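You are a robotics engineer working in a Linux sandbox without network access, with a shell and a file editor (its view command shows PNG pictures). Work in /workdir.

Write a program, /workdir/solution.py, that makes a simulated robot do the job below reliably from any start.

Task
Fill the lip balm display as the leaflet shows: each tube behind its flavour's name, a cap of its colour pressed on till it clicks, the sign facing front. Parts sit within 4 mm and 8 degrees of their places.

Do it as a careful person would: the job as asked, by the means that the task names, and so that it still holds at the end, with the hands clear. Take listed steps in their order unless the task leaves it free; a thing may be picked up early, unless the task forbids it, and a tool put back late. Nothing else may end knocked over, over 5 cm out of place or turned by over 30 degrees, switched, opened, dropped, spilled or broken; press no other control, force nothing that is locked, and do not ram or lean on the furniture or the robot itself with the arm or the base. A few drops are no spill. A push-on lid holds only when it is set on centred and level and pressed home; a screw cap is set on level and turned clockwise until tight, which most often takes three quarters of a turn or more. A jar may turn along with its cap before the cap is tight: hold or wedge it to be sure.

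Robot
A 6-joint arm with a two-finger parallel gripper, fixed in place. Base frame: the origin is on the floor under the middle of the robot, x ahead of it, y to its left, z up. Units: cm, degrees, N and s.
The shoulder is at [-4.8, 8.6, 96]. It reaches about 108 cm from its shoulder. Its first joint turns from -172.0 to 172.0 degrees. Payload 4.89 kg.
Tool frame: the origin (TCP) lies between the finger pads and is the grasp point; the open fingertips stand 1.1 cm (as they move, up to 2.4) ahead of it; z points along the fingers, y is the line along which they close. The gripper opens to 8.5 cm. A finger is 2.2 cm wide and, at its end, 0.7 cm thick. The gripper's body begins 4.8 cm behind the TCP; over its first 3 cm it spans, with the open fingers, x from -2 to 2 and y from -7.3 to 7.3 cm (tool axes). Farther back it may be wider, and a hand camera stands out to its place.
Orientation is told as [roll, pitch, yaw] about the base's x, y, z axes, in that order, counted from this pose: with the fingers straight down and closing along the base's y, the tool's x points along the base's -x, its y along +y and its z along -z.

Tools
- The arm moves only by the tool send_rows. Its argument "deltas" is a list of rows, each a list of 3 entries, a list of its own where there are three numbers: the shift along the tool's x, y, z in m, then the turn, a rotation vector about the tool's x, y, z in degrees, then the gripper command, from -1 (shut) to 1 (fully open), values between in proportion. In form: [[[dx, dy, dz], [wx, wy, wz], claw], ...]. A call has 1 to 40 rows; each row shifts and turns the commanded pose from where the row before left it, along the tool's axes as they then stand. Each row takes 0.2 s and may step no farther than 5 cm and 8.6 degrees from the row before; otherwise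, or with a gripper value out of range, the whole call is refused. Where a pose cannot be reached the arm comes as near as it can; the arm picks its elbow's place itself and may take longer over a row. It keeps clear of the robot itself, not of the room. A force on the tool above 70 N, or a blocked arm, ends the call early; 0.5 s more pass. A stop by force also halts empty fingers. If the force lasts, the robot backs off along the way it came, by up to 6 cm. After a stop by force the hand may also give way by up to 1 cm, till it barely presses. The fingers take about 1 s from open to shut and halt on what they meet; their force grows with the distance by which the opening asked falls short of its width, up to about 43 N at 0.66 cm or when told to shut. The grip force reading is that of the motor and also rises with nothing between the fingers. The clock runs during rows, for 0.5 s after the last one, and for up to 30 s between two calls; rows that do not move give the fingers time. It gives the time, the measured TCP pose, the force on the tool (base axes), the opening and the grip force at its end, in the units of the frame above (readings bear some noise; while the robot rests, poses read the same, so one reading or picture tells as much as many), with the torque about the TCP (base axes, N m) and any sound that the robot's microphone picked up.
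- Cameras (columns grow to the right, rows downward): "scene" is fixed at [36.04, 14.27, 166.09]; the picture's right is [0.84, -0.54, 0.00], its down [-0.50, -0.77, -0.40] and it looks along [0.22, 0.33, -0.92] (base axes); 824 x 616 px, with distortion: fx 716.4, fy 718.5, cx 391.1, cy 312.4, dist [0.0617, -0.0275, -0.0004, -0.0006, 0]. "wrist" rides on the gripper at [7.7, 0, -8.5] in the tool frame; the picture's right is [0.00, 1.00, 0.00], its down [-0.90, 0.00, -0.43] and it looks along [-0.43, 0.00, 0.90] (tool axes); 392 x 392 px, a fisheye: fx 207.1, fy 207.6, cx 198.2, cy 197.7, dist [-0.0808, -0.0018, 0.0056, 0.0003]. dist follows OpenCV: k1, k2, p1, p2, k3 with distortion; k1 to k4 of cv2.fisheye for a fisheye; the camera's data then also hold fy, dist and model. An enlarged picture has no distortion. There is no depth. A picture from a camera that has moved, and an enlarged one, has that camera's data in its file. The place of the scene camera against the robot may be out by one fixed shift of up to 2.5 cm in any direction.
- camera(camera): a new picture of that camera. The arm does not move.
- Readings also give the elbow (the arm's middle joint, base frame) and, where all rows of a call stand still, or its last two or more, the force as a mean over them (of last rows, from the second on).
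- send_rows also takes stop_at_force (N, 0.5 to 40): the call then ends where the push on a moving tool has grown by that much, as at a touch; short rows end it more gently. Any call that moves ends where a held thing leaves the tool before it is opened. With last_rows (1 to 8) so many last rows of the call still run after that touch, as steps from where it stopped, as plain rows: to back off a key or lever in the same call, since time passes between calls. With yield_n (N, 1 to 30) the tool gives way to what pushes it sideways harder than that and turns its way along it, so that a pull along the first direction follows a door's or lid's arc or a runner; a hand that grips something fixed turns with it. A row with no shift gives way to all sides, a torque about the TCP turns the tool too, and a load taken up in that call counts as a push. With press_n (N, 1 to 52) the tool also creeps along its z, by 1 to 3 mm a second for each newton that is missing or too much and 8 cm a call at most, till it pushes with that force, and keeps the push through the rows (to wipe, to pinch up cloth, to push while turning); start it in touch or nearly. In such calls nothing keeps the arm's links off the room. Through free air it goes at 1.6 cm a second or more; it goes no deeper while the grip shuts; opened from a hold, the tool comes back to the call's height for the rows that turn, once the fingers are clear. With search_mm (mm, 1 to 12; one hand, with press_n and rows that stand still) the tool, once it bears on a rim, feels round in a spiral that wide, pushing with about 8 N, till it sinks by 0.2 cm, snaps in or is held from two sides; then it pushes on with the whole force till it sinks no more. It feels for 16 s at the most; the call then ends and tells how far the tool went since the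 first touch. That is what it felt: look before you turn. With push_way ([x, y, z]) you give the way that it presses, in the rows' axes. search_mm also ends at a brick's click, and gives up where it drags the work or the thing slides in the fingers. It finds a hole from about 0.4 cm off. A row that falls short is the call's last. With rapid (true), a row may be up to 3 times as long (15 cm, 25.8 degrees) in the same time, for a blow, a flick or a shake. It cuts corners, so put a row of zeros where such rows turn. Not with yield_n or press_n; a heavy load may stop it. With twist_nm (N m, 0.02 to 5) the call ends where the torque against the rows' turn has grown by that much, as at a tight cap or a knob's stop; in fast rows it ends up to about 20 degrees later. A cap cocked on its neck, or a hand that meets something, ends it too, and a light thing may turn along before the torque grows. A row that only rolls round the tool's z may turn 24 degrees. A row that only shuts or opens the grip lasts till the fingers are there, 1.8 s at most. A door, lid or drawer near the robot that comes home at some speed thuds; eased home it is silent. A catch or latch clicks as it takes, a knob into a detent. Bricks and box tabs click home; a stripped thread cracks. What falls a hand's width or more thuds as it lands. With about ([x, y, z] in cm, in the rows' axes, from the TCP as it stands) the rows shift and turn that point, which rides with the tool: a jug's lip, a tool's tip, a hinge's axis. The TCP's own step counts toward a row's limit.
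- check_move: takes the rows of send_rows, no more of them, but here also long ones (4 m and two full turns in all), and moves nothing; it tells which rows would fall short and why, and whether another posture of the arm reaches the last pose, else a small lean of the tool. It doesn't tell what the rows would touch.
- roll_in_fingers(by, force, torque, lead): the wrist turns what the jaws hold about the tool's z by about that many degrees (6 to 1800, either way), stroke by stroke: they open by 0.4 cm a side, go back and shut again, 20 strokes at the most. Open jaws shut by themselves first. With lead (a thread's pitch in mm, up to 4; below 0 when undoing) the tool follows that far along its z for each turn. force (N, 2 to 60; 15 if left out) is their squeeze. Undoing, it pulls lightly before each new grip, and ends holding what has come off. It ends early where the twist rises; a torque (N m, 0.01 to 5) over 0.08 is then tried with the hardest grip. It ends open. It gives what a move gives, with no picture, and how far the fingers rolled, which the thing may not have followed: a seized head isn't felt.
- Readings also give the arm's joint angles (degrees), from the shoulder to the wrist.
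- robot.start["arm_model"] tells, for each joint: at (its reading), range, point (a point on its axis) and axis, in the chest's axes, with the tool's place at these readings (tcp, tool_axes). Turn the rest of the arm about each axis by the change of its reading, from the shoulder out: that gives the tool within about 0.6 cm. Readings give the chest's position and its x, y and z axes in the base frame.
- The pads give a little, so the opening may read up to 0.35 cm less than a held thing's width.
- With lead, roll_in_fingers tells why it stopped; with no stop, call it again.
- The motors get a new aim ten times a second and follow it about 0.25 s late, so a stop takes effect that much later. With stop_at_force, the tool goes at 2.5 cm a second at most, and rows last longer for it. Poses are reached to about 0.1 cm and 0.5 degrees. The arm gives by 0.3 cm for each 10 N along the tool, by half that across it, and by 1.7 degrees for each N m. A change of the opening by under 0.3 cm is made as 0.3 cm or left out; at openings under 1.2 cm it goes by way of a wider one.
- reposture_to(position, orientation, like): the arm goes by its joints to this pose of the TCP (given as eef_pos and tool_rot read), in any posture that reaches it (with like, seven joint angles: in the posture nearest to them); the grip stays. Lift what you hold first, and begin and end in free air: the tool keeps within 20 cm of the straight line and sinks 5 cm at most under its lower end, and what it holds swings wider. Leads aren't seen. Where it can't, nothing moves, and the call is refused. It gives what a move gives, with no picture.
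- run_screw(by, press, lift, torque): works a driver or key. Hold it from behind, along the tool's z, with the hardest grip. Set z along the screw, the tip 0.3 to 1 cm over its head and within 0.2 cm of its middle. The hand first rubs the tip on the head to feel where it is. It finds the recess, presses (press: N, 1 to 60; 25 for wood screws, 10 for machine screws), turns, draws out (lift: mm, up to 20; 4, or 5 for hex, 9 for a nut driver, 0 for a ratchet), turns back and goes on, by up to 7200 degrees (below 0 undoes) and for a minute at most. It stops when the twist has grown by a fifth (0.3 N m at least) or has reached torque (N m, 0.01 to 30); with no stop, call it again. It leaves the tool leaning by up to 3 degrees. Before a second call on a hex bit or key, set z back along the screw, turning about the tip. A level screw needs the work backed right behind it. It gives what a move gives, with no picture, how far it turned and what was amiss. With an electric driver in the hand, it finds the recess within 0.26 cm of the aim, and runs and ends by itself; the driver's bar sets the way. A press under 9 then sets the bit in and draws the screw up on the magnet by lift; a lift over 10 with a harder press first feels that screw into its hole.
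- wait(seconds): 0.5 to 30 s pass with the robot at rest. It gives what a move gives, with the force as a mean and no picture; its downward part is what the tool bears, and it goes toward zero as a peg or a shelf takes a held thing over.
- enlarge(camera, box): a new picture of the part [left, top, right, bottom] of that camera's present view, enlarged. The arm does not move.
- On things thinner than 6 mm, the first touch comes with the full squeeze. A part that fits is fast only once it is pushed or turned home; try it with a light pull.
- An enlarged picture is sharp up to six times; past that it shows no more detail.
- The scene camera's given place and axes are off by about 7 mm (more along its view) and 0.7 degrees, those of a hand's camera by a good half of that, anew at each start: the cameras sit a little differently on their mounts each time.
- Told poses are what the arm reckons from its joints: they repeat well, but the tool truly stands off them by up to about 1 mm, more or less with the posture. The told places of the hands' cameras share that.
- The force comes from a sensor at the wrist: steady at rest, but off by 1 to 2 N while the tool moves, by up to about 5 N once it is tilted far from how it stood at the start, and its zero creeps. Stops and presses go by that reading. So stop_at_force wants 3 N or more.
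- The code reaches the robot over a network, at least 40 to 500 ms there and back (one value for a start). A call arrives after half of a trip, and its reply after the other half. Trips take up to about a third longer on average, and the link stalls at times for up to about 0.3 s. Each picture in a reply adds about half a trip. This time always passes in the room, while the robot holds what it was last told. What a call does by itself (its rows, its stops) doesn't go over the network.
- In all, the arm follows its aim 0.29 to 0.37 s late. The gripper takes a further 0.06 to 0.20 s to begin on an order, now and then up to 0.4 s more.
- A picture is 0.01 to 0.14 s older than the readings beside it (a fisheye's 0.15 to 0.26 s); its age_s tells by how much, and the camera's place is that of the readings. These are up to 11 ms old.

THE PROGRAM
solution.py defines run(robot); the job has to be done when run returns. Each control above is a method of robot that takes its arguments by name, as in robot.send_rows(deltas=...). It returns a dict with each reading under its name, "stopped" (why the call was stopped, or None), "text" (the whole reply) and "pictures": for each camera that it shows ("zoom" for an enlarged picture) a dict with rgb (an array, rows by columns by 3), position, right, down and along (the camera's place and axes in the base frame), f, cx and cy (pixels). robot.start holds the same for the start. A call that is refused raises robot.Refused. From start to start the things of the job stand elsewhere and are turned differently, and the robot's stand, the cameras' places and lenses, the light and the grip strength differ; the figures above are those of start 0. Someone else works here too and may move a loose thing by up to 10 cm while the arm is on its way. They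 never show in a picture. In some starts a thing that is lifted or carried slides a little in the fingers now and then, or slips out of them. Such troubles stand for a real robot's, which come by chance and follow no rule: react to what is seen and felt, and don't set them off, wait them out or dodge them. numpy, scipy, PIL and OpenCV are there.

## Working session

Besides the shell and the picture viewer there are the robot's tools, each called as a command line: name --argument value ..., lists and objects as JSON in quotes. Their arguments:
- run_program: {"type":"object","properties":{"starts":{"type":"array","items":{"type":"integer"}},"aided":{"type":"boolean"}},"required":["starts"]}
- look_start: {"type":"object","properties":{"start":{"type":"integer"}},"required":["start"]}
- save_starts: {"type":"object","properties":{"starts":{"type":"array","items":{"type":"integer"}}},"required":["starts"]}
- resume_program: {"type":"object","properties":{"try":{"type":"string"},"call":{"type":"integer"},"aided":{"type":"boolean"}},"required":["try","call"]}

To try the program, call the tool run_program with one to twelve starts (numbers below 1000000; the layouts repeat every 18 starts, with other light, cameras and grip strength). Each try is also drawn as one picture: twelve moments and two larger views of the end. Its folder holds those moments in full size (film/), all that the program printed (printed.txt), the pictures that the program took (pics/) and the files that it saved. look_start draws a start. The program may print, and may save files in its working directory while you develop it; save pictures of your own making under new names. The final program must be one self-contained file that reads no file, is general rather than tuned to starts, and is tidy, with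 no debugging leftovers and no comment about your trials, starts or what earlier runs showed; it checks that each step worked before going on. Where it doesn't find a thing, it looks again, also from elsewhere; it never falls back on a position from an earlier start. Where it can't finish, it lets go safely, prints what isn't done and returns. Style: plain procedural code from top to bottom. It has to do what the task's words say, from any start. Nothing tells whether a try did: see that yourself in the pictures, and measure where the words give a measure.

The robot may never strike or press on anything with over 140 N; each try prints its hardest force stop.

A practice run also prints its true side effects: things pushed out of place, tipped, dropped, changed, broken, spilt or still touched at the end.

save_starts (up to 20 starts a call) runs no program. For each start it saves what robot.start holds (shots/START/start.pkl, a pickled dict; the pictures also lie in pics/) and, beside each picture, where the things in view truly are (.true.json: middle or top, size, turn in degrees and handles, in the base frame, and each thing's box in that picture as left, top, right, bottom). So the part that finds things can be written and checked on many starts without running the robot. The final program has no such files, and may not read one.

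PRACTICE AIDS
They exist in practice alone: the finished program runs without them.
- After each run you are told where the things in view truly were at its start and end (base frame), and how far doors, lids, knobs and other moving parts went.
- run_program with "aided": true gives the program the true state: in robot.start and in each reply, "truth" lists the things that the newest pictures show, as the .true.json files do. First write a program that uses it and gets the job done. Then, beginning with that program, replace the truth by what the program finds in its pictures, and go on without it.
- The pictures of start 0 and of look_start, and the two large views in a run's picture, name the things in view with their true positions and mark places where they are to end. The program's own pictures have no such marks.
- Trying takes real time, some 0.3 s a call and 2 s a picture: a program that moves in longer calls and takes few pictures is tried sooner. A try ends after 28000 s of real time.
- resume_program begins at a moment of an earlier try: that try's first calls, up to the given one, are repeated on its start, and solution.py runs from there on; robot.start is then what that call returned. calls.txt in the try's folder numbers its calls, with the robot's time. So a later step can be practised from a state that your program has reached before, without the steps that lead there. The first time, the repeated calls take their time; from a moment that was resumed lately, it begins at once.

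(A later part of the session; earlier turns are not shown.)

```bash
cd /workdir && cat src/e_find.py
```

```text
# ---------------------------------------------------------------- finding things

def tint(rgb):
    """Hue, saturation and brightness, with the light's colour taken out."""
    hsv = cv2.cvtColor((rgb / S.white).astype(np.float32).reshape(1, -1, 3), cv2.COLOR_RGB2HSV)
    return np.moveaxis(hsv.reshape(np.shape(rgb)), -1, 0)


def coloured(rgb, hue, tolerance, least, most=1.0):
    """Whether colours are near a hue, with a saturation from least to most."""
    hues, strength, light = tint(rgb)
    return (np.abs(wrap(hues - hue)) < tolerance) & (strength > least) & (strength <= most) & (light > 8)


def flavoured(rgb, kind, flavour):
    """Whether colours are those of the top of a tube or cap."""
    strength = kind.strength[flavour]
    return coloured(rgb, HUES[flavour], 18, 0.55 * strength, 1.4 * strength)


def painted(rgb, flavour):
    """Whether colours are those of a cap or a tube's label, in light or in shade."""
    tolerance = min(40, 0.6 * abs(wrap(HUES[flavour] - WOOD)))
    return coloured(rgb, HUES[flavour], tolerance, 0.6 * CAPS.strength[flavour])


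def white_of(view):
    """The light's colour: that of the brightest surfaces which do not burn out."""
    rgb = view.rgb[view.rgb.max(2) < 250]
    white = np.median(rgb[rgb.min(1) > np.percentile(rgb.min(1), 85)], axis=0)
    return white / white.mean()


def from_above(view, middle, radius, cell):
    """The picture laid out on the level plane through middle: the places and their colours."""
    ticks = np.arange(-radius, radius, cell)
    places = middle + np.dstack([*np.meshgrid(ticks, ticks), np.zeros((len(ticks),) * 2)])
    return places, colours(view, places)


def peaks(places, response, window, least):
    """The places of the response's local maxima, the strongest first."""
    found = (response == ndimage.maximum_filter(response, window)) & (response > least)
    kept = []
    for place in places[found][np.argsort(-response[found])]:
        if all(np.linalg.norm(place - other) > 1.0 for other in kept):
            kept.append(place)
    return kept


def spot_display(view, doubt):
    """Likely poses of the display in a wide picture. doubt: of the table's height."""
    eye = camera(view)[0]
    places, rgb = from_above(view, at_height(eye, S.table + 5), 60, 0.5)
    wood = ndimage.uniform_filter(coloured(rgb, WOOD, 12, 0.25).astype(float), 28)
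    shape = np.vstack([DISPLAY] + [shifted(kind.top, seat) for kind, seat in S.fitted])
    for place in peaks(places, wood, 31, 0.35)[:3]:
        middles = [place + (place - eye) * up / (place[2] - eye[2]) - 5 * UP for up in {-doubt, 0, doubt}]
        guesses = [search(view, shape, (middle, spin(yaw * UP)), [3, 3, 0, 0, 0, 45])
                   for middle in middles for yaw in (0, 90, 180, 270)]
        yield search(view, shape, max(guesses, key=lambda guess: guess[1])[0], [1.5, 1.5, doubt / 2, 0, 0, 3])[0]


def spot_sign(view):
    """Likely poses of the sign in its rest in a wide picture, the best first."""
    places, rgb = from_above(view, at_height(camera(view)[0], S.table + 2.5), 55, 0.5)
    wood = coloured(rgb, WOOD, 12, 0.25) & ~ndimage.binary_dilation(before_display(view, places), iterations=2)
    guesses = [search(view, SIGN_IN_REST, (at_height(place, S.table + 0.5), np.eye(3)), [4, 4, 0, 0, 0, 90])
               for place in peaks(places, ndimage.gaussian_filter(wood.astype(float), 5), 21, 0.12)[:10]]
    return [pose for pose, _ in sorted(guesses, key=lambda guess: -guess[1])
            if np.abs(local(S.display, pose[0])[:2]).max() > 10][:4]


def before_display(view, places):
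    """Whether what shows at these places in a picture is the display or something on it."""
    eye = camera(view)[0]
    x, y, z = local(S.display, eye + np.multiply.outer(np.linspace(0.6, 1.0, 30), places - eye)).T
    return np.any((np.abs(x) < 8.0) & (np.abs(y) < 8.1) & (z < 9.6 + y / 3), axis=-1).T


def on_side_of(view, place, top, kind):
    """Whether what shows at a place in a picture is the side of the part that has this top."""
    ray = place - camera(view)[0]
    below = place + np.linspace(0, 0.75 * kind.height, 20)[:, None] * ray / -ray[2]
    return np.hypot(*(below - top).T[:2]).min() < 0.18 * kind.height


def spot_parts(view, kind, middle, radius):
    """The upright tubes or caps round a place, by the coloured disc on top: (flavour, foot)."""
    places, rgb = from_above(view, at_height(middle, S.table + 0.45 + kind.height), radius, 0.08)
    x, y = np.meshgrid(*[np.arange(-13, 14) * 0.08] * 2)
    apart = np.hypot(x, y) - kind.disc
    rim, disc = np.exp(-(apart / 0.06) ** 2), (apart < -0.17) * 1.0
    rim, disc, twice = rim / rim.sum(), disc / disc.sum(), 2 * np.arctan2(y, x)
    light = np.log(rgb + 8)
    field = edge_field(cv2.Sobel(light, -1, 1, 0) * 10, cv2.Sobel(light, -1, 0, 1) * 10)
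    roundness = sum(cv2.filter2D(field[..., k], -1, rim * wave(twice)) for k, wave in enumerate((np.cos, np.sin)))
    inside = cv2.filter2D(rgb, -1, disc)
    parts, span = [], [0.12, 0.12, 0, 0, 0, 0]
    for flavour in HUES:
        tops = [top for top in peaks(places, roundness * flavoured(inside, kind, flavour), 15, 0.45)
                if search(view, kind.standing, (top - kind.height * UP, np.eye(3)), span)[1] > kind.least]
        parts += [(flavour, top - kind.height * UP) for top in tops if not before_display(view, top)
                  and not any(on_side_of(view, top, other, kind) for other in tops if other is not top)]
    return parts



def spot_patches(views, kind, flavour, middle, reach, cell):
    """The places round middle at which two views show a part-sized patch of the flavour's colour.

    reach: how far to search, sideways and in height.
    """
    blur, heights = (0.37 + 0.1 * kind.height) / cell, middle[2] + np.arange(-reach[1], reach[1], 2 * cell)
    patches = []
    for view in views:
        places, rgb = map(np.array, zip(*(from_above(view, at_height(middle, z), reach[0], cell) for z in heights)))
        paint = painted(rgb, flavour).astype(np.float32)
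        narrow, wide = (ndimage.gaussian_filter(paint, (0, s, s)) for s in (blur, 3 * blur))
        patches.append(np.maximum(narrow - 1.5 * wide, 0))
    return peaks(places, sum(a * b for a, b in itertools.combinations(patches, 2)), 5, kind.patch)
```

```bash
cd /workdir && cat src/f_job.py
```

```text
# ---------------------------------------------------------------- what stands in the way
# A block reaches down from its top: (top middle, axes, half length, half width, rounding).

def on_display(x, y, z):
    """A point of the display in the base frame."""
    return world(S.display, [x, y, z])


def display_blocks(pose):
    """The display's steps and the parts in it."""
    blocks = [(world(pose, [0, y, z]), pose[1], 8.0, 2.2, 0.0) for y, z in ROWS]
    blocks.append((world(pose, SLOT), pose[1], 8.0, 1.5, 0.0))
    return blocks + [(world(pose, seat + kind.height * UP), pose[1], kind.length / 2, 0.0, kind.width / 2)
                     for kind, seat in S.fitted]


def all_blocks():
    """The display with the parts in it, and the parts that were last seen in stock."""
    return display_blocks(S.display) + [(foot + kind.height * UP, np.eye(3), 0.0, 0.0, 0.8)
                                        for kind in (TUBES, CAPS) for foot in S.waiting[kind.name]]


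def clearance(points, blocks):
    """How far each point lies outside all blocks."""
    gaps = []
    for top, axes, length, width, rounding in blocks:
        x, y, z = np.moveaxis(local((top, axes), points), -1, 0)
        beside = np.hypot(np.maximum(np.abs(x) - length, 0), np.maximum(np.abs(y) - width, 0)) - rounding
        gaps.append(np.maximum(beside, z))
    return np.min(gaps, axis=0)


def display_shape(view, pose):
    """Those edges of the display and of the parts in it that nothing on it hides."""
    shape = np.vstack([DISPLAY] + [shifted(kind.top, seat) for kind, seat in S.fitted])
    points = world(pose, shape[:, :3])[:, None]
    rays = points + unit(camera(view)[0] - points) * np.arange(0.4, 10, 0.4)[:, None]
    return shape[clearance(rays, display_blocks(pose)).min(1) > 0]


# ---------------------------------------------------------------- getting to know the table

def overlook(middle, aside=0.0, turn=0.0):
    """Takes the camera high above a place, or to one side of it."""
    heading = outward(middle)
    away = at_height(middle + aside * level(heading + 90) - S.shoulder, 0)
    place = S.shoulder + unit(away) * np.clip(np.linalg.norm(away), 40, 76)
    travel(at_height(place, S.table + 36), attitude(outward(place) + turn))


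def locate_display(guess, span):
    """Finds the display near a guess in a new picture. Returns its pose and its likeness."""
    view = look(world(guess, 6 * UP), 12.5)
    return locate(view, display_shape(view, guess), guess, span)


def find_display(near, doubt):
    """Searches for the display from above a place and from its sides. doubt: of the table's height."""
    for aside in (0, 18, -18, 40, -40):
        overlook(near, aside)
        view = look()
        if S.white is None:
            S.white = white_of(view)
        for guess in spot_display(view, doubt):
            pose, like = locate_display(guess, [1, 1, 0.2 + doubt / 3, 0, 0, 3])
            if like > 0.42:
                S.display, S.table = pose, pose[0][2]
                return
    raise LookupError("the display was not found")


def follow_display():
    """Measures the display anew. Returns False if it had been moved."""
    pose, like = locate_display(S.display, [0.6, 0.6, 0.1, 0, 0, 2])
    if like > 0.32:
        S.display = pose
        return True
    find_display(S.display[0], 0)
    return False


def front_view(y, z, x=0.0):
    """A pose over the display, from which the camera looks toward its back."""
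    place = on_display(x, y, z)
    return place, attitude(outward(place) + np.clip(wrap(bearing(S.display[1][:, 1]) - outward(place)), -160, 160))


def viewpoints():
    """Poses round the display that differ in heading, lean and distance."""
    middle = on_display(0, 0, 4.5)
    heading = outward(middle)
    for turn, sideways, forward, distance in ((0, 0, 8, 36), (75, 25, 10, 27), (-75, -25, 10, 27), (0, 0, 35, 25)):
        axes = spin(sideways * level(heading) + forward * level(heading - 90)) @ attitude(heading + turn)
        for _ in range(3):
            place = middle - axes @ (LENS + distance * unit(np.array([-0.15, 0, 1])))
            axes = within_reach(place, axes)
        yield at_height(place, max(place[2], S.table + 18)), axes
    yield front_view(-8, 18)


def calibrate():
    """Works out how the wrist camera sits on its mount. Returns a view of the display's front."""
    for _ in range(4):
        views, starts = [], []
        for place, axes in viewpoints():
            travel(place, axes)
            views.append(look(on_display(0, 0, 5), 12))
            starts.append(locate(views[-1], DISPLAY, S.display, [1.8, 1.8, 1.5, 0, 0, 2.5])[0])
        pose = refine(views, DISPLAY, S.display, [2, 2, 2, 0, 0, 3], [0.7] * 6, starts)
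        if min(likeness(view, DISPLAY, pose) for view in views) > 0.45:
            S.display, S.table = pose, pose[0][2]
            return views[-1]
        S.mount = np.zeros(6)
        find_display(S.display[0], 2)
    raise LookupError("the pictures of the display do not agree")


def centre_on_fingers():
    """Corrects the camera's mount sideways, so that the two pads show evenly about the TCP."""
    half = grip(PRE_OPEN) / 2
    pads = np.vstack([line((1.1, side * (half + y), -1), (1.1, side * (half + y), 2), (1, 0, 0), (1, 0, 0), 0, 0.1)
                      for side in (-1, 1) for y in (0.15, 0.64)])
    view = look(world(tool(), [1.1, 0, 0.5]), 4)
    view.opening = FULL_OPEN
    pose, like = locate(view, pads, view.hand, [0, 0.25, 0, 0, 0, 0])
    if like > 0.4:
        S.mount[:3] -= local(view.hand, pose[0])


def read_labels(view):
    """The columns' flavours, by the colours of the name labels or else as the leaflet has them."""
    patch = np.array(list(itertools.product(np.linspace(-1.8, 1.8, 13), [-8.1], np.linspace(1.1, 2.3, 5))))
    flavours = []
    for x in COLUMNS:
        rgb = colours(view, world(S.display, patch + [x, 0, 0]))
        flavours.append(max(HUES, key=lambda flavour: coloured(rgb, HUES[flavour], 16, 0.22).mean()))
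    return flavours if len(set(flavours)) == 3 else list(HUES)


def find_sign():
    """Searches for the sign round the display."""
    for aside in (0, -18, 18, -35, 35):
        overlook(S.display[0], aside)
        for guess in spot_sign(look()):
            view = look(world(guess, 3.5 * UP), 10)
            pose, like = locate(view, SIGN_IN_REST, guess, [1, 1, 0.4, 0, 0, 4])
            if like > 0.45 and likeness(view, SIGN, pose) > 0.55:
                return pose
    raise LookupError("the sign was not found")


def printed_side(view, pose):
    """-1 if the print is on the -y side of a sign at this pose, else 1, by the side in view."""
    side = np.sign(local(pose, camera(view)[0])[1])
    face = np.array(list(itertools.product(np.linspace(-6, 6, 25), [0.3 * side], np.linspace(2.2, 6.6, 9))))
    plain = coloured(colours(view, world(pose, face)), WOOD, 15, 0.25).mean() > 0.4
    return -side if plain else side


def survey(kind, flavour, attempt):
    """The middle of the largest group of parts round the display that has the flavour, or None.

    A part counts if it shows at the same place from two sides, which a picture of one does not.
    """
    heading, aside = outward(S.display[0]), (0, 14, -14)[attempt]
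    stand = S.display[0] - 12 * level(heading)
    overlook(stand, aside)
    seen, wide = [], look()
    for turn in range(30 * attempt, 360, 60):
        middle = on_display(0, 0, 4) + (22 + 8 * attempt) * level(heading + turn)
        if in_sight(wide, middle[None])[0]:
            seen += [part for part in spot_parts(look(middle, 17), kind, middle, 20)
                     if all(np.linalg.norm(part[1] - other[1]) > 1.5 for other in seen)]
    groups = [np.array([foot for _, foot in seen if np.linalg.norm(foot - place) < 11])
              for name, place in seen if name == flavour]
    for group in sorted(groups, key=len, reverse=True)[:3]:
        middle = group.mean(0)
        overlook(middle, turn=SIDES[attempt])
        again = spot_parts(look(middle + kind.height * UP, 13), kind, middle, 14)
        if any(name == flavour and np.linalg.norm(group - foot, axis=1).min() < 0.9 for name, foot in again):
            return np.mean([foot for _, foot in again if np.linalg.norm(group - foot, axis=1).min() < 11], axis=0)
    return None


# ---------------------------------------------------------------- planning a grasp

def grasp(kind, foot, heading, tilt):
    """The pose of the tool that holds a part standing upright on foot."""
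    lean, axes = np.sin(np.radians(tilt)), attitude(heading, tilt)
    tips = foot + (kind.tips + 1.1 * lean) * UP + (0.7 * lean - kind.aside) * level(heading)
    return tips - FINGERTIP * axes[:, 2], axes


def over(kind):
    """The lift from a grasp that takes the fingertips clear of the part."""
    return (kind.height - kind.tips + 2.2) * UP


@functools.cache
def hand_points(opening):
    """Points on the outline of the fingers, the gripper's body and the camera, in the tool frame."""
    half = opening / 2
    profile = np.array([(1.1, half + 0.7, FINGERTIP), (1.1, half + 1.5, 1.1), (1.4, half + 1.6, -1.4),
                        (2.0, half + 3.4, -2.0), (2.0, 7.3, -4.8), (4.0, 7.3, -8.0), (6.0, 6.0, -20.0)])
    sides = [np.linspace((a * x, -y, z), (a * x, y, z), 25) for x, y, z in profile for a in (-1, 0, 1)]
    return np.vstack(sides + [LENS + list(itertools.product(np.arange(-2, 2.1, 0.5), (-1.5, 0, 1.5), [1.0]))])


def strain(place, axes, lift, blocks, opening=PRE_OPEN):
    """What speaks against a pose and a lift from it: reach, the last joint's range and tight room."""
    stretch, _, last = posture(place + lift * UP, axes)
    return (max(0, stretch - 78) / 3 + 20 * max(0, stretch - STRETCH + 0.3, 20 - stretch)
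            + abs(last) / 100 + 100 * (abs(last) > ROLL)
            + 10 * max(0, 0.8 - clearance(world((place, axes), hand_points(opening)), blocks).min()))


def effort(kind, foot, heading, tilt, blocks):
    """What speaks against a grasp of a standing part: its strain, its tilt and a blocked view."""
    place, axes = grasp(kind, foot, heading, tilt)
    eye = world((place + (kind.depth + 3) * UP, axes), LENS)
    sight = np.linspace(eye, foot + (kind.depth + 0.3) * UP, 30)[:-5]
    blocked = max(0, 0.5 - clearance(sight, blocks).min())
    return strain(place, axes, kind.depth + 3.5, blocks) + tilt / 12 + 4 * blocked


def best_heading(kind, foot, tilt, blocks):
    """The least effort of holding a round part at a place with this tilt, and its heading."""
    headings = yaw_of(S.display) + np.arange(0, 360, 15)
    blocks = [block for block in blocks if block[4] == 0 or np.hypot(*(block[0] - foot)[:2]) > 0.8]
    return min((effort(kind, foot, heading, tilt, blocks), heading) for heading in headings)


# ---------------------------------------------------------------- picking

def take(kind, foot, heading, tilt, flip=0):
    """Closes the fingers on a standing part and lifts it. flip: the heading against the part's x."""
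    place, axes = grasp(kind, foot, heading, tilt)
    settle(at_height(place, S.aim[0][2]), axes, FINGERTIP, 0.08)
    if sink(S.aim[0][2] - place[2], 8, 0.4):
        raise RuntimeError(f"the fingers met something on the way to a {kind.name}")
    send([S.aim] * 2)
    hand = tool()
    if abs(grip(0.0) - kind.width) > 0.3:
        grip(PRE_OPEN)
        raise RuntimeError(f"the fingers missed a {kind.name}")
    S.held = local(hand, foot) * [1, 0, 1], hand[1].T @ spin((heading - flip) * UP)
    S.tilt, S.origin, S.heard = tilt, (foot, heading - flip), ""
    go(S.aim[0] + 2.5 * UP, step=0.8)


def pick_sign(seat):
    """Takes the sign by its top edge, in a grasp that also suits the slot."""
    pose = find_sign()
    side = np.sign(local(pose, S.shoulder)[1])
    travel(world(pose, [0, 0, 20]), attitude(bearing(-side * pose[1][:, 1])))
    view = look(world(pose, 3.5 * UP), 10)
    pose, like = locate(view, SIGN, pose, [1, 1, 0.3, 0, 0, 4])
    if like < 0.5:
        raise RuntimeError("the sign is no longer where it was")
    if printed_side(view, pose) > 0:
        pose = pose[0], pose[1] @ spin(180 * UP)
    yaw, blocks = yaw_of(pose), display_blocks(S.display)
    _, flip, tilt = min((effort(SIGNS, pose[0], yaw + flip, tilt, blocks)
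                         + effort(SIGNS, on_display(*seat), yaw_of(S.display) + flip, tilt, blocks), flip, tilt)
                        for flip in (0, 180) for tilt in TILTS)
    hover(*grasp(SIGNS, pose[0] + over(SIGNS), yaw + flip, tilt))
    pose, like = locate(look(world(pose, 5 * UP), 7.5), SIGN, pose, [0.3, 0.3, 0.1, 0, 0, 1.5])
    if like < 0.4:
        raise RuntimeError("the sign is no longer where it was")
    take(SIGNS, pose[0], yaw_of(pose) + flip, tilt, flip)


def parts_in_stock(kind, flavour, attempt):
    """Looks closely at where the parts of a kind stand, and searches the table if the flavour isn't there."""
    for searches in range(4):
        middle = S.stock.get(kind.name)
        for turn in np.roll(SIDES, attempt) if middle is not None else ():
            heading = outward(middle) + turn
            travel(middle + 4 * level(heading) + (kind.height + 15) * UP, attitude(heading))
            parts = spot_parts(look(middle + kind.height * UP, 11), kind, middle, 13)
            if any(name == flavour for name, _ in parts):
                return parts
        if searches < 3:
            S.stock[kind.name] = survey(kind, flavour, searches)
    raise LookupError(f"no {flavour} {kind.name} was found")


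def next_in_stock(kind, flavour, attempt):
    """The foot of the part to be taken next. The others are noted as standing in the way."""
    parts = parts_in_stock(kind, flavour, attempt)
    feet = [place for name, place in parts if name == flavour]
    feet.sort(key=lambda place: np.linalg.norm(place - S.shoulder))
    foot = feet[attempt % len(feet)]
    S.waiting[kind.name] = [place for _, place in parts if place is not foot]
    return foot


def pick_round(kind, flavour, foot, seat):
    """Takes a standing tube or cap, in a grasp that also suits its seat."""
    plans = []
    for tilt in TILTS:
        cost, heading = best_heading(kind, foot, tilt, all_blocks())
        cost += best_heading(kind, on_display(*seat), tilt, display_blocks(S.display))[0]
        plans.append((cost, heading, tilt))
    _, heading, tilt = min(plans)
    hover(*grasp(kind, foot + over(kind), heading, tilt))
    view = look(foot + (kind.height - 1) * UP, 2.6)
    (foot, _), like = locate(view, kind.standing, (foot, np.eye(3)), [0.7, 0.7, 0.5, 0, 0, 0])
    top = colours(view, foot + ring(0.3, kind.height)[:, :3])
    if like < 0.38 or flavoured(top, kind, flavour).mean() < 0.6:
        raise RuntimeError(f"the {flavour} {kind.name} is no longer where it was")
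    take(kind, foot, heading, tilt)


# ---------------------------------------------------------------- parts that have fallen
# A fallen part has a middle, and its top is tipped from upright toward a heading.

def tipped(kind, middle, heading, tip):
< truncated lines 320-386 >
...:2]).max() < 9
            if low and astray(guess) and all(np.linalg.norm(guess - place) > 2 for place in tried):
                tried.append(guess)
                found = examine(kind, flavour, guess)
                if found:
                    return found
    return None


def pinch(middle, heading, tilt):
    """The pose of the tool that holds a fallen part by its middle, with the fingertips just off the table."""
    lean, axes = abs(np.sin(np.radians(tilt))), attitude(heading, tilt)
    return middle + (1.1 * lean - 0.55) * UP - 0.2 * lean * level(heading) - FINGERTIP * axes[:, 2], axes


def free_place():
    """A bare place on the near side of the display, and a heading along which the hand can lean both ways."""
    middle = S.display[0] - 16 * level(outward(S.display[0]))
    overlook(middle)
    places, rgb = from_above(look(), middle, 36, 0.5)
    light, blocks = np.log(rgb + 8), all_blocks()
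    near = (np.linalg.norm(places - middle, axis=2) < 17) & (rgb.min(2) > 20)
    smooth = ndimage.gaussian_gradient_magnitude(light.mean(2), 1) < 0.03
    bare = smooth & (np.abs(light - np.median(light[near & smooth], axis=0)).max(2) < 0.25)
    room = np.minimum(0.5 * ndimage.distance_transform_edt(np.pad(bare, 1))[1:-1, 1:-1], 7).astype(np.float32)
    spots, rooms = (grid[::3, ::3][near[::3, ::3]] for grid in (places, room))
    roomy, plans = rooms >= 0.7 * rooms.max(), []
    for spot, own in zip(spots[roomy], rooms[roomy]):
        for heading in outward(spot) + np.arange(-120, 121, 15):
            swing = spot + np.multiply.outer(np.linspace(-15, 15, 16), level(heading))
            swept = sample(room, (swing - places[0, 0])[:, :2] / 0.5).mean()
            cost = sum(strain(*pinch(spot + UP, heading, tilt), 15, blocks) for tilt in (TUMBLE, TUMBLE + 90))
            plans.append((cost - swept - own / 2, tuple(spot), heading))
    _, spot, heading = min(plans)
    return np.array(spot), heading


def pinch_from_above(kind, middle, axis, missed):
    """The least cramped grasp of a fallen part, as (tool pose, opening). missed: headings that failed."""
    blocks, plans = all_blocks(), []
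    for turn, tilt, along in itertools.product(bearing(axis) + np.arange(0, 360, 15), (0, -20, 20), (0, -0.3, 0.3)):
        endwise = abs(level(turn + 90) @ axis)
        across = np.sqrt(1.001 - endwise ** 2)
        opening = 1.1 + min((kind.width + 2.2 * endwise) / across, kind.height * endwise + kind.width * across)
        hand = pinch(middle + along * kind.height * (level(turn) if kind is CAPS else across * axis), turn, tilt)
        cost = 4 * abs(along) + abs(tilt) / 15 + kind.height * endwise * (0.2 + 2 * across)
        cost += 5 * sum(abs(wrap(2 * (turn - other))) < 45 for other in missed)
        plans.append((cost + strain(*hand, 3, blocks, opening), hand, opening))
    return min(plans, key=lambda plan: plan[0])[1:]


def shift(hand, opening, pose, goal):
    """Takes a fallen part with the tool at hand, and sets it down turned from pose to goal."""
    grip(opening)
    hover(hand[0] + 3 * UP, hand[1])
    settle(hand[0] + 3 * UP, hand[1], FINGERTIP, 0.1)
    if sink(3, 5):
        go(S.aim[0] + 0.25 * UP)
    try:
        if grip(0.0) < 1.0:
            raise RuntimeError("the fingers missed a fallen part")
        S.held = local(tool(), pose[0]), tool()[1].T @ pose[1]
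        go(S.aim[0] + 2.5 * UP, step=0.8)
        rise()
        axes = goal[1] @ S.held[1].T
        hover(goal[0] - axes @ S.held[0] + 2 * UP, axes)
        sink(3.5, 4)
    finally:
        S.held = None
        grip(opening)
    lower(S.aim[0] + 4 * UP, S.aim[1])


def stand_up(kind, flavour, near, cramped):
    """Brings a fallen part to a free place and turns it upright there. Returns its foot, or None.

    A part that stands upright stays where it is, unless it may be cramped there.
    """
    spot, missed = None, []
    for _ in range(14):
        grip(FULL_OPEN)
        found = examine(kind, flavour, near) or find_fallen(kind, flavour, near)
        if found is None:
            return None
        near, heading, tip = found
        if spot is None:
            spot, toward = free_place()
        free = np.hypot(*(near - spot)[:2]) < 4
        if tip < 12 and (free or not cramped):
            return near - kind.height / 2 * UP
        if free:
            heading, tip = (toward, 180) if tip > 135 else (toward + wrap(2 * (heading - toward)) / 2, 90)
            hand, opening, new_tip = pinch(near, heading, TUMBLE), PRE_OPEN, tip - 90
        else:
            axis, new_tip = tipped(kind, near, heading, tip)[1][:, 2], tip
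            hand, opening = pinch_from_above(kind, near, axis, missed)
            missed.append(yaw_of(hand))
            if abs(tip - 90) > 75:
                heading = bearing(-hand[1][:, 0])
                tip = new_tip = 180 * (tip > 90)
        there = spot + (0.8 + abs(np.cos(np.radians(new_tip))) * (kind.height / 2 - 0.8)) * UP
        try:
            shift(hand, opening, tipped(kind, near, heading, tip), tipped(kind, there, toward, new_tip))
            near = there
        except RuntimeError as trouble:
            print(f"Trying again: {trouble}.")
            spot = None if free else spot
    return None


def pick(kind, flavour, seat, attempt):
    """Takes the part for a seat. One that has fallen comes first."""
    grip(PRE_OPEN)
    if kind is SIGNS:
        return pick_sign(seat)
    foot = None
    if (kind.name, flavour) in S.fallen:
        foot = stand_up(kind, flavour, S.fallen[kind.name, flavour], attempt > 3)
        grip(PRE_OPEN)
    if foot is None:
        return pick_round(kind, flavour, next_in_stock(kind, flavour, attempt), seat)
    pick_round(kind, flavour, foot, seat)
    del S.fallen[kind.name, flavour]


# ---------------------------------------------------------------- placing

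def holding(foot, heading):
    """The pose of the tool at which the held part stands upright on foot."""
    axes = spin(heading * UP) @ S.held[1].T
    return foot - axes @ S.held[0], axes


def held_foot():
    """Where the held part's foot is now."""
    return world(tool(), S.held[0])


def measure_held(view, kind):
    """Measures how the part sits in the fingers. A slide has to show clearly to be believed."""
    foot, axes = world(view.hand, S.held[0]), view.hand[1] @ S.held[1]
    pose, like = locate(view, kind.shape, (foot, axes), [0.08, 0.03, 0.04, 0, 0.3, 0])
    drops = FINGERTIP - S.held[0][2] + np.arange(kind.tips - 0.45, kind.height, 0.15)
    for span in ([0.1, 0.03, 0.07, 0, 1, 0], [0.8, 0.03, 0.07, 0, 10, 0]):
        fits = [locate(view, kind.shape, (foot - drop * UP, axes), span) for drop in drops]
        slid = max(fits, key=lambda found: found[1])
        if slid[1] > like + 0.12:
            pose, like = slid
        if like > 0.5:
            break
    if like > 0.35:
        S.held = local(view.hand, pose[0]), view.hand[1].T @ pose[1]


def measure_entry(kind, seat):
    """From above a seat, measures the held part and the mouth that it has to meet."""
    entry = on_display(*seat) + kind.depth * UP
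    if kind is SIGNS:
        view = look(entry + 4 * UP, 8)
        pose, like = locate(view, display_shape(view, S.display), S.display, [0.3, 0.3, 0.05, 0, 0, 0.5])
        if like > 0.35:
            S.display = pose
        entry = on_display(*seat) + kind.depth * UP
    elif kind is TUBES:
        view = look(entry + 4.6 * UP, 4.2)
        (entry, _), like = locate(view, HOLE, (entry, S.display[1]), [0.3, 0.3, 0.02, 0, 0, 0])
    else:
        view = look(entry + 1.5 * UP, 3.4)
        pose, like = locate(view, TUBE_HEAD, (entry - TUBES.height * UP, S.display[1]), [0.4, 0.4, 0.04, 1, 1, 0])
        entry = world(pose, TUBES.height * UP)
    measure_held(view, kind)
    return entry if like > 0.35 else None


def approach(kind, seat):
    """Carries the part to above its seat, following the display. Returns its turn against that."""
    for _ in range(3):
        foot, yaw = on_display(*seat), yaw_of(S.display)
        heading = yaw if kind is SIGNS else best_heading(kind, foot, S.tilt, display_blocks(S.display))[1]
        travel(*holding(foot, heading))
        if follow_display():
            return heading - yaw
    raise RuntimeError("the display does not stay in its place")


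def insert(kind, seat):
    """Sets the held part into or onto its seat, trying again where it lands on the rim."""
    turn = approach(kind, seat)
    for miss in [(0, 0)] * 2 + [(0.08, 0), (-0.08, 0), (0, 0.06), (0, -0.06), (0.16, 0), (-0.16, 0)]:
        lower(*holding(on_display(*seat) + (kind.depth + 3.4) * UP, yaw_of(S.display) + turn))
        entry = measure_entry(kind, seat)
        if entry is None:
            turn = approach(kind, seat)
            continue
        heading = yaw_of(S.display) + turn
        place, axes = holding(entry + spin(heading * UP) @ [*miss, 0.35], heading)
        lower(place + 0.35 * UP, axes)
        settle(place, axes, S.held[0][2], 0.035)
        sink(kind.depth + 0.7, 4)
        if kind is not CAPS and 0.3 < entry[2] - held_foot()[2] < kind.depth - 0.25:
            sink(kind.depth, 9)
        if entry[2] - held_foot()[2] > kind.depth / 2:
            if kind is CAPS and "snap" not in S.heard:
                sink(1.6, 26)
            return
        go(S.aim[0] + 1.0 * UP)
    raise RuntimeError(f"the {kind.name} would not go home")


def release(kind):
    """Opens the fingers and lifts them clear of the part."""
    S.held, S.let_go = None, S.aim[0]
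    grip(PRE_OPEN)
    go(S.aim[0] + over(kind))


def press_home(kind, seat):
    """Presses on top of a part with the shut fingertips."""
    top, axes = on_display(*seat) + kind.height * UP, S.aim[1]
    tip = np.r_[np.clip(-12 * axes[2, :2], [-0.8, -0.4], [0.8, 0.4]), FINGERTIP]
    hover(top + 2.5 * UP - axes @ tip, axes)
    grip(0.0)
    sink(3.8, 34 if kind is CAPS else 8)
    go(top + 2.5 * UP - axes @ tip, axes)
    grip(PRE_OPEN)


def stands_at(view, kind, foot, tolerance):
    """Whether a view shows a part upright on a place of the display."""
    pose, like = locate(view, kind.standing, (foot, S.display[1]), [0.4, 0.4, 0.3, 1, 1, 2 * (kind is SIGNS)])
    return like > 0.4 and np.linalg.norm(world(pose, kind.height * UP) - foot - kind.height * UP) < tolerance


def seated(kind, seat):
    """Whether a part stands in its seat, seen from where the hand is or else from the front."""
    foot, head = on_display(*seat), (kind.height - 1) * UP
    if kind is not SIGNS and stands_at(look(foot + head, 2.6), kind, foot, 0.45):
        return True
    travel(*front_view(seat[1] - 2, seat[2] + kind.height + 11, seat[0]))
    follow_display()
    foot = on_display(*seat)
    return stands_at(look(foot + head, 3 + kind.length / 2), kind, foot, 0.55)


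def capped(flavour, seat):
    """Whether a cap hides the white neck of the tube at a seat."""
    foot = on_display(*seat)
    travel(*front_view(seat[1] - 2, seat[2] + CAPS.height + 11, seat[0]))
    view = look(foot + UP, 3)
    toward = bearing(camera(view)[0] - foot)
    neck = [foot + 0.66 * level(toward + turn) + z * UP for turn in (-25, 0, 25) for z in (0.9, 1.0, 1.1)]
    return painted(colours(view, np.array(neck)), flavour).mean() > 0.5


def secure(kind, flavour, seat):
    """Whether a part that has left the fingers is home. One that sits loose is pressed home."""
    if (kind is not CAPS or "snap" in S.heard) and seated(kind, seat):
        return True
    if kind is CAPS and not capped(flavour, seat):
        return False
    press_home(kind, seat)
    if kind is CAPS:
        return capped(flavour, seat) and ("snap" in S.heard or seated(kind, seat))
    return seated(kind, seat)


def fit(kind, flavour, seat):
    """Fetches one part and seats it."""
    for attempt in range(10):
        try:
            if S.held is None and S.let_go is None:
                pick(kind, flavour, seat, attempt)
            if S.held is not None:
                insert(kind, seat)
                release(kind)
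            home, place, S.let_go = secure(kind, flavour, seat), S.let_go, None
            if home:
                return
            S.fallen[kind.name, flavour] = at_height(place, S.table + 3)
        except RuntimeError as trouble:
            print(f"Trying again: {trouble}.")
            if S.held is not None and grip(0.0) < 0.3:
                release(kind)
    raise LookupError(f"the {flavour} {kind.name} could not be seated")


def put_back(kind):
    """Sets the held part down where it was taken from."""
    foot, heading = S.origin
    hover(*holding(foot + 3 * UP, heading))
    settle(*holding(foot + 3 * UP, heading), S.held[0][2], 0.05)
    sink(3.5, 4)
    release(kind)


# ---------------------------------------------------------------- the job

def begin(robot):
    """Takes in the start, and returns the place that the scene camera looks at."""
    start, wrist, scene = robot.start, *(robot.start["pictures"][name] for name in ("wrist", "scene"))
    S.robot, S.reading, S.heard, S.opening = robot, start, "", FULL_OPEN
    S.aim, S.held, S.let_go, S.white, S.mount = tool(), None, None, None, np.zeros(6)
    S.stock, S.waiting, S.fallen, S.fitted = {}, {"tube": [], "cap": []}, {}, []
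    S.shoulder = np.array(start["chest position"]) + SHOULDER
    S.table = S.shoulder[2] - 21
    S.fisheye = view_of(wrist)
    axes = Rotation.from_matrix(np.array([wrist["right"], wrist["down"], wrist["along"]]).T).as_matrix()
    S.lens = local(S.aim, wrist["position"]), S.aim[1].T @ axes
    return scene["position"] + scene["along"] * (S.table + 10 - scene["position"][2]) / scene["along"][2]


def leaflet_steps(flavours):
    """The sign, then from the back row to the front its tubes and its caps: (kind, flavour, seat)."""
    steps = [(SIGNS, "display", SLOT - SIGNS.depth * UP)]
    for y, z in ROWS:
        for kind, height in ((TUBES, z - TUBES.depth), (CAPS, z - TUBES.depth + TUBES.height - CAPS.depth)):
            steps += [(kind, flavour, np.array([x, y, height])) for x, flavour in zip(COLUMNS, flavours)]
    return steps


def run(robot):
    middle, steps = begin(robot), leaflet_steps(HUES)
    try:
        find_display(middle, 4)
        steps = leaflet_steps(read_labels(calibrate()))
        centre_on_fingers()
        while steps:
            kind, flavour, seat = steps[0]
            fit(kind, flavour, seat)
            S.fitted = [part for part in S.fitted if np.any(part[1][:2] != seat[:2])] + [(kind, seat)]
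            steps.pop(0)
    except (LookupError, RuntimeError, ValueError, robot.Refused) as trouble:
        print(f"Stopped: {trouble}. Not done:",
              ", ".join(f"{flavour} {kind.name} at {seat[:2]}" for kind, flavour, seat in steps))
    try:
        S.aim = tool()
        if S.held is not None:
            put_back(steps[0][0])
        go(at_height(S.aim[0], S.table + 30))
    except (RuntimeError, robot.Refused) as trouble:
        print(f"The hand could not be taken clear: {trouble}.")
```

```bash
cd /workdir && sed -n 314,395p src/f_job.py; cat src/c_vision.py src/d_shapes.py
```

```text
# ---------------------------------------------------------------- parts that have fallen
# A fallen part has a middle, and its top is tipped from upright toward a heading.

def tipped(kind, middle, heading, tip):
    """The pose of a fallen part."""
    axes = spin(heading * UP) @ spin([0, tip, 0])
    return middle - axes[:, 2] * kind.height / 2, axes


def top_of_cap(views, middle, axis):
    """The way to a cap's closed end, by whether the end that is best seen is dark inside its rim."""
    view, end = max(itertools.product(views, (axis, -axis)),
                    key=lambda seen: unit(camera(seen[0])[0] - middle) @ seen[1])
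    pose = tipped(CAPS, middle, bearing(end), np.degrees(np.arccos(end[2])))
    inside, rim = (tint(colours(view, world(pose, ring(radius, CAPS.height)[:, :3])))[2] for radius in (0.3, 0.7))
    return -end if np.median(inside) < 0.72 * np.percentile(rim, 75) else end


def fit_fallen(views, kind, patch):
    """The pose of a part whose paint shows at a place, and its likeness."""
    fits = []
    for tip in range(0, 181, 30):
        lean = np.sin(np.radians(tip))
        middle = patch + (0.53 * kind.height - 1.35) * (1 - lean) * UP
        span = [0.45 * (1 - lean), 0.35, 0.6 * lean, 15 * (lean > 0.1), 0, 0]
        for heading in np.linspace(0, 360, max(1, round(12 * lean)), endpoint=False):
            fits.append([search(view, kind.shape, tipped(kind, middle, heading, tip), span, 2500) for view in views])
    poses = []
    for found in sorted(fits, key=lambda found: sum(like for _, like in found))[-4:]:
        starts = [pose for pose, _ in found]
        pose = refine(views, kind.shape, starts[0], [1, 1, 1, 20, 20, 0], starts=starts)
        likes = [search(view, kind.shape, pose, [0.06, 0.06, 0.06, 0, 0, 0])[1] for view in views]
        poses.append((pose, np.median(likes)))
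    return max(poses, key=lambda found: found[1])


def views_round(place, radius=None):
    """Three pictures of a place from different sides: whole, or enlarged to a radius."""
    views = []
    for turn in (70, 180, 290):
        overlook(place + 17 * level(outward(place) + turn))
        views.append(look(place, radius) if radius else look())
    return views


def astray(place):
    """Whether a place is clear of the parts in the display and in stock."""
    return clearance(place, [block for block in all_blocks() if block[4] > 0]) > 0


def examine(kind, flavour, guess):
    """Looks closely at a place. Returns the middle, heading and tip of a fallen part there, or None."""
    views = views_round(guess, 5)
    patches = [patch for patch in spot_patches(views, kind, flavour, guess, (5, 3), 0.1) if astray(patch)]
    if not patches:
        return None
    pose, like = fit_fallen(views, kind, min(patches, key=lambda patch: np.linalg.norm(patch - guess)))
    middle, axis = world(pose, kind.height / 2 * UP), pose[1][:, 2]
    if like < 0.38 or middle[2] < S.table + 0.3 or not astray(middle):
        return None
    axis = top_of_cap(views, middle, axis) if kind is CAPS else axis
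    return middle, bearing(axis), np.degrees(np.arccos(axis[2]))


def find_fallen(kind, flavour, near):
    """Searches round a place, then farther off, for a part that is neither fitted nor in stock."""
    tried = []
    for middle in [near] + [near + 22 * level(outward(near) + turn) for turn in (180, 90, 270, 0)]:
        views = views_round(middle)
        for guess in spot_patches(views, kind, flavour, at_height(middle, S.table + 5), (40, 4.6), 0.25)[:25]:
            low = guess[2] < S.table + 4.2 or np.abs(local(S.display, guess)[:2]).max() < 9
            if low and astray(guess) and all(np.linalg.norm(guess - place) > 2 for place in tried):
                tried.append(guess)
                found = examine(kind, flavour, guess)
                if found:
                    return found
    return None


def pinch(middle, heading, tilt):

# ---------------------------------------------------------------- pictures

def view_of(picture):
    """A wrist picture with its lens, the hand's pose and the picture's gradients."""
    rgb = cv2.GaussianBlur(picture["rgb"].astype(np.float32), (0, 0), 0.8)
    slope = [cv2.Sobel(rgb, -1, 1, 0) / 8, cv2.Sobel(rgb, -1, 0, 1) / 8]
    grain = np.median(np.linalg.norm(np.dstack(slope), axis=2))
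    faint = 1.5 * grain + 0.012 * cv2.blur(rgb.mean(2), (7, 7))
    return SimpleNamespace(
        rgb=rgb, slope=[s / np.maximum(faint, 0.1)[..., None] for s in slope], raw=slope,
        focal=np.array([picture["f"], picture.get("fy", picture["f"])]),
        centre=np.array([picture["cx"], picture["cy"]]),
        bend=picture["dist"] if picture.get("model") == "fisheye" else None,
        hand=tool(), opening=S.reading["opening"])


def camera(view):
    """The pose of a view's camera, corrected for how it sits on its mount."""
    return world(view.hand, S.lens[0] + S.mount[:3]), view.hand[1] @ S.lens[1] @ spin(S.mount[3:])


def pixels(view, rays):
    """Where rays, given in the camera's axes, fall in the picture."""
    if view.bend is None:
        return rays[..., :2] / np.maximum(rays[..., 2:], 1e-3) * view.focal + view.centre
    off = np.hypot(rays[..., :1], rays[..., 1:2]) + 1e-9
    angle = np.arctan2(off, rays[..., 2:])
    bent = angle * np.polyval([*view.bend[::-1], 1.0], angle * angle)
    return rays[..., :2] * (bent / off) * view.focal + view.centre


def project(view, points):
    """Where points of the base frame fall in the picture."""
    return pixels(view, local(camera(view), points))


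def sample(image, spots):
    """The image's values at pixel places, zero outside it."""
    flat = spots.reshape(-1, spots.shape[-2], 2).astype(np.float32)
    values = cv2.remap(image, flat, None, cv2.INTER_LINEAR)
    return values.reshape(spots.shape[:-1] + image.shape[2:])


def colours(view, points):
    """The picture's colours at points of the base frame."""
    return sample(view.rgb, project(view, points))


def look(middle=None, radius=None):
    """A wrist picture: the whole view, or enlarged on a ball where that shows more."""
    if middle is not None:
        ray = local(S.lens, local(tool(), middle))
        size = S.fisheye.rgb.shape[0]
        half = np.clip(S.fisheye.focal[0] * radius / np.linalg.norm(ray), size / 12, size / 3)
        spot = np.clip(pixels(S.fisheye, ray), half, size - half)
        zoom = S.robot.enlarge(camera="wrist", box=np.r_[spot - half, spot + half].tolist())["pictures"]["zoom"]
        if zoom["f"] > 0.75 * S.fisheye.focal[0]:
            return view_of(zoom)
    return view_of(S.robot.camera(camera="wrist")["pictures"]["wrist"])


def in_sight(view, points):
    """Which points lie in the picture, and not behind the fingers."""
    spots = project(view, points)
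    inside = np.all((spots > 3) & (spots < np.array(view.rgb.shape[1::-1]) - 4), axis=-1)
    eye, ends = local(view.hand, camera(view)[0]), local(view.hand, points)
    share = (eye[0] - 1.1) / np.maximum(eye[0] - ends[..., :1], 1e-3)
    _, side, ahead = np.moveaxis(eye + share * (ends - eye), -1, 0)
    aside = np.abs(side) - view.opening / 2
    back = FINGERTIP + 0.1 - ahead
    on_finger = (back > 0) & (aside > -0.1 - 0.3 * np.maximum(back - 4, 0)) & (aside < 0.9 + 0.7 * back)
    return inside & ~(on_finger & (share[..., 0] < 1))


# ---------------------------------------------------------------- shapes
# A shape is a table of edge points: place, direction, the normals of the two faces
# that meet there, and whether the edge shows only as an outline of a smooth side.

def line(start, end, face, other, smooth=0, gap=0.5):
    """A straight edge between two faces."""
    count = max(3, int(np.linalg.norm(np.subtract(end, start)) / gap))
    places = np.linspace(start, end, 2 * count + 1)[1::2]
    rest = np.r_[unit(np.subtract(end, start, dtype=float)), face, other, smooth]
    return np.c_[places, np.tile(rest, (count, 1))]


def ring(radius, height, face=0, count=36):
    """A circle on a round side. With face 1 or -1 it also bounds a top or a bottom."""
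    out = np.array([level(a) for a in np.arange(count) * 360 / count])
    end = np.tile(face * UP, (count, 1))
    return np.c_[radius * out + height * UP, np.cross(UP, out), out, end, np.zeros(count)]


def barrel(radius, low, high):
    """The side of an upright cylinder."""
    return np.vstack([line(radius * level(a) + low * UP, radius * level(a) + high * UP,
                           level(a - 3), level(a + 3), 1, 0.2) for a in range(0, 360, 6)])


def plate(width, near, far, height, gap=0.5):
    """The four edges of a level rectangle."""
    x = width / 2
    corners = [(-x, near, height), (x, near, height), (x, far, height), (-x, far, height)]
    return np.vstack([line(corners[k - 1], corners[k], UP, level(90 * k + 180), 0, gap) for k in range(4)])


def shifted(shape, place):
    return shape + np.r_[place, np.zeros(10)]


def edges(view, shape, pose):
    """The shape's edge points that can be seen at a pose, with their directions."""
    toward = unit(local(pose, camera(view)[0]) - shape[:, :3])
    first, second = (toward * shape[:, 6:9]).sum(1), (toward * shape[:, 9:12]).sum(1)
    shown = np.where(shape[:, 12] > 0, first * second < 0, np.maximum(first, second) > 0.1)
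    shown &= in_sight(view, world(pose, shape[:, :3]))
    return shape[shown, :3], shape[shown, 3:6]


def normals(view, points, directions):
    """The edge points' pixel places and the edges' normals there."""
    spots = project(view, points)
    along = project(view, points + 0.01 * directions) - spots
    return spots, unit(along[..., ::-1] * [-1, 1] + 1e-12)


def nudged(pose, step, pivot):
    """A pose moved along and about its own axes."""
    axes = pose[1] @ spin(step[3:6])
    return world(pose, pivot + step[:3]) - axes @ pivot, axes


def edge_field(across, down):
    """The doubled angle of a colour gradient as a vector, of length 1 on a clear edge."""
    xx, yy, xy = (across * across).sum(2), (down * down).sum(2), (across * down).sum(2)
    return np.dstack([xx - yy, 2 * xy]) / (xx + yy + 4)[..., None]


def search(view, shape, pose, span, tries=25000):
    """The pose within span (three shifts, three turns) whose edges suit the picture best."""
    points, directions = edges(view, shape, pose)
    if len(points) < 12:
        return pose, 0.0
    keep = np.random.default_rng(0).permutation(len(points))[:140]
    points, directions = points[keep], directions[keep]
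    pivot = points.mean(0)
    lever = np.radians([np.linalg.norm(np.cross(points - pivot, axis), axis=1).mean() for axis in np.eye(3)])
    scale = np.r_[1, 1, 1, lever]
    pixel = np.linalg.norm(world(pose, pivot) - camera(view)[0]) / view.focal[0]
    field = edge_field(*view.slope)
    room = np.array(span, float) * scale
    while True:
        cell = pixel
        while np.prod(2 * np.ceil(room / cell) + 1) > tries:
            cell *= 1.1
        steps = [np.linspace(-r, r, 2 * int(np.ceil(r / cell)) + 1) / s for r, s in zip(room, scale)]
        shifts = np.array(list(itertools.product(*steps[:3])))
        soft = cv2.GaussianBlur(field, (0, 0), 0.45 * cell / pixel)
        best = -1.0, pose
        for turn in itertools.product(*steps[3:]):
            turned = nudged(pose, np.r_[0, 0, 0, turn], pivot)
            places = world(turned, points)
            x, y = normals(view, places, directions @ turned[1].T)[1].T
            found = sample(soft, project(view, places + (shifts @ pose[1].T)[:, None]))
            scores = (found[..., 0] @ (x * x - y * y) + found[..., 1] @ (2 * x * y)) / len(points)
            if scores.max() > best[0]:
                best = scores.max(), (turned[0] + pose[1] @ shifts[scores.argmax()], turned[1])
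        score, pose = best
        if cell == pixel:
            return pose, score
        room = np.minimum(room, 1.5 * cell)


def match(view, shape, pose, reach):
    """For each edge point, the picture's edge within reach pixels of it."""
    points, directions = edges(view, shape, pose)
    if len(points) == 0:
        return points, points[:, :2], points[:, :2]
    spots, normal = normals(view, world(pose, points), directions @ pose[1].T)
    offsets = np.arange(-reach - 1, reach + 1.1, 0.5)
    probes = spots[:, None] + normal[:, None] * offsets[:, None]
    x, y = normal[:, None, :1], normal[:, None, 1:]
    steep, clear = (np.linalg.norm(x * sample(across, probes) + y * sample(down, probes), axis=2)
                    for across, down in (view.raw, view.slope))
    before, middle, after = steep[:, :-4], steep[:, 2:-2], steep[:, 4:]
    crest = (middle >= steep[:, 1:-3]) & (middle >= steep[:, 3:-1]) & (clear[:, 2:-2] > 1)
    worth = crest * np.sqrt(middle) / (1 + (offsets[2:-2] / reach) ** 2)
    at = np.arange(len(points)), worth.argmax(1)
    between = (after - before)[at] / np.maximum(2 * (2 * middle - before - after)[at], 1e-6)
    offset = offsets[2:-2][at[1]] + np.clip(between, -0.5, 0.5)
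    good = worth[at] > 0
    return points[good], (spots + normal * offset[:, None])[good], normal[good]


def refine(views, shape, pose, span, mount=(0,) * 6, starts=None):
    """Fits the pose, and the camera's mount if that has a span too, to the pictures' edges.

    With starts, the first pairing of edges is made from each picture's own pose.
    """
    spread, base, pivot = np.r_[span, mount].astype(float), S.mount, shape[:, :3].mean(0)

    def trial(q):
        S.mount = base + q[6:] * spread[6:]
        return nudged(pose, q * spread, pivot)

    def misses(q):
        tried = trial(q)
        return np.concatenate([((project(view, world(tried, points)) - spots) * normal).sum(1)
                               for view, (points, spots, normal) in zip(views, matches)])

    q = np.zeros(12)
    for reach in (3.0, 2.0, 1.5, 1.5):
        matches = [match(view, shape, start, reach) for view, start in zip(views, starts or [trial(q)] * len(views))]
        for _ in range(10 if starts else 3):
            miss = misses(q)
            slopes = np.array([(misses(q + 1e-4 * e) - miss) / 1e-4 if s else 0 * miss
                               for e, s in zip(np.eye(12), spread)])
            weighted = slopes / (1 + (3 * miss / reach) ** 2)
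            q = q - np.linalg.solve(weighted @ slopes.T + 4 * np.eye(12), weighted @ miss + 4 * q)
        starts = None
    return trial(q)


def likeness(view, shape, pose):
    """How well the shape's edges at a pose run along the picture's: 1 at best, 0 by chance."""
    return search(view, shape, pose, np.zeros(6))[1]


def locate(view, shape, pose, span):
    """Finds a shape near a guess. Returns its pose and its likeness."""
    pose = refine([view], shape, search(view, shape, pose, span)[0], span)
    return pose, likeness(view, shape, pose)

def board(length, thickness, low, high):
    """The top and the upright edges of a standing board."""
    corners = [(x * length / 2, y * thickness / 2, x, y) for x in (-1, 1) for y in (-1, 1)]
    return np.vstack([plate(length, -thickness / 2, thickness / 2, high, 0.25)]
                     + [line((x, y, low), (x, y, high), (a, 0, 0), (0, b, 0), 0, 0.4) for x, y, a, b in corners])


# The display stands on its origin, with x to the right and y to the back as a customer sees it.
ROWS = [(2.9, 5.8), (-1.5, 4.6), (-5.9, 3.4)]       # y and height, in the order of the leaflet
COLUMNS = [-5.0, 0.0, 5.0]
SLOT = np.array([0.0, 6.6, 8.5])
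STEPS = np.vstack([plate(16.0, y - 2.2, y + 2.2, z, 1.0) for y, z in ROWS]
                  + [plate(16.0, 5.1, 8.1, 8.5, 1.0), shifted(plate(13.2, -0.35, 0.35, 0.0, 0.3), SLOT)])
DISPLAY = np.vstack([STEPS] + [shifted(ring(0.82, -0.07, 1, 20), [x, y, z]) for y, z in ROWS for x in COLUMNS])
HOLE = np.vstack([ring(0.82, -0.1, 1, 60), ring(0.925, 0.0, 1, 60)])

# Each part stands on its origin. The sign faces its own -y.
TUBE_HEAD = np.vstack([ring(0.582, 6.2, 1), ring(0.658, 6.138), barrel(0.658, 5.0, 6.0), barrel(0.79, 2.2, 4.7)]
                      + [ring(0.79, z) for z in (4.885, 4.662, 4.527, 4.393)])
TUBE = np.vstack([TUBE_HEAD, barrel(0.79, 0.8, 2.2), ring(0.77, 0.0, -1)]
                 + [ring(0.79, z) for z in (1.215, 1.345, 1.475)])
CAP = np.vstack([ring(0.731, 1.8, 1, 48), ring(0.791, 1.69, 0, 48), ring(0.79, -0.03, -1, 48),
                 barrel(0.79, 0.1, 1.6)])
SIGN = board(13.0, 0.57, 1.7, 7.0)
SIGN_HELD = np.vstack([board(13.0, 0.57, 0.0, 7.0)]
                      + [line((x, -0.25, z), (x, 0.25, z), (x / 6.5, 0, 0), (0, 0, z / 3.5 - 1), 0, 0.025)
                         for x in (-6.5, 6.5) for z in (0.0, 7.0)])
SIGN_IN_REST = np.vstack([SIGN, plate(15.0, -2.25, 2.25, 1.3)])

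HUES = {"mint": 148, "rose": 338, "honey": 44}      # left to right in the leaflet
WOOD = 31

# shape, standing and top: its edges in the fingers, on its stand and from afar.
# tips and aside: how high above its foot, and how far off its middle, the fingertips hold it.
# depth: how far it goes in or on. disc and strength: the radius and the saturation of its top.
# least and patch: how clearly its edges and its paint have to show.
TUBES = SimpleNamespace(name="tube", shape=TUBE, standing=TUBE_HEAD, top=ring(0.62, 6.17, 1, 20),
                        height=6.2, width=1.55, length=0.0, tips=3.2, aside=0.0, depth=2.0,
                        disc=0.58, least=0.29, patch=0.004, strength={"mint": 0.22, "rose": 0.23, "honey": 0.37})
CAPS = SimpleNamespace(name="cap", shape=CAP, standing=CAP, top=ring(0.77, 1.75, 1, 20),
                       height=1.8, width=1.55, length=0.0, tips=0.45, aside=0.0, depth=1.3,
                       disc=0.79, least=0.4, patch=0.1, strength={"mint": 0.48, "rose": 0.47, "honey": 0.75})
SIGNS = SimpleNamespace(name="sign", shape=SIGN_HELD, standing=SIGN, top=plate(13.0, -0.285, 0.285, 7.0),
                        height=7.0, width=0.6, length=12.4, tips=3.0, aside=2.0, depth=1.6)
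```

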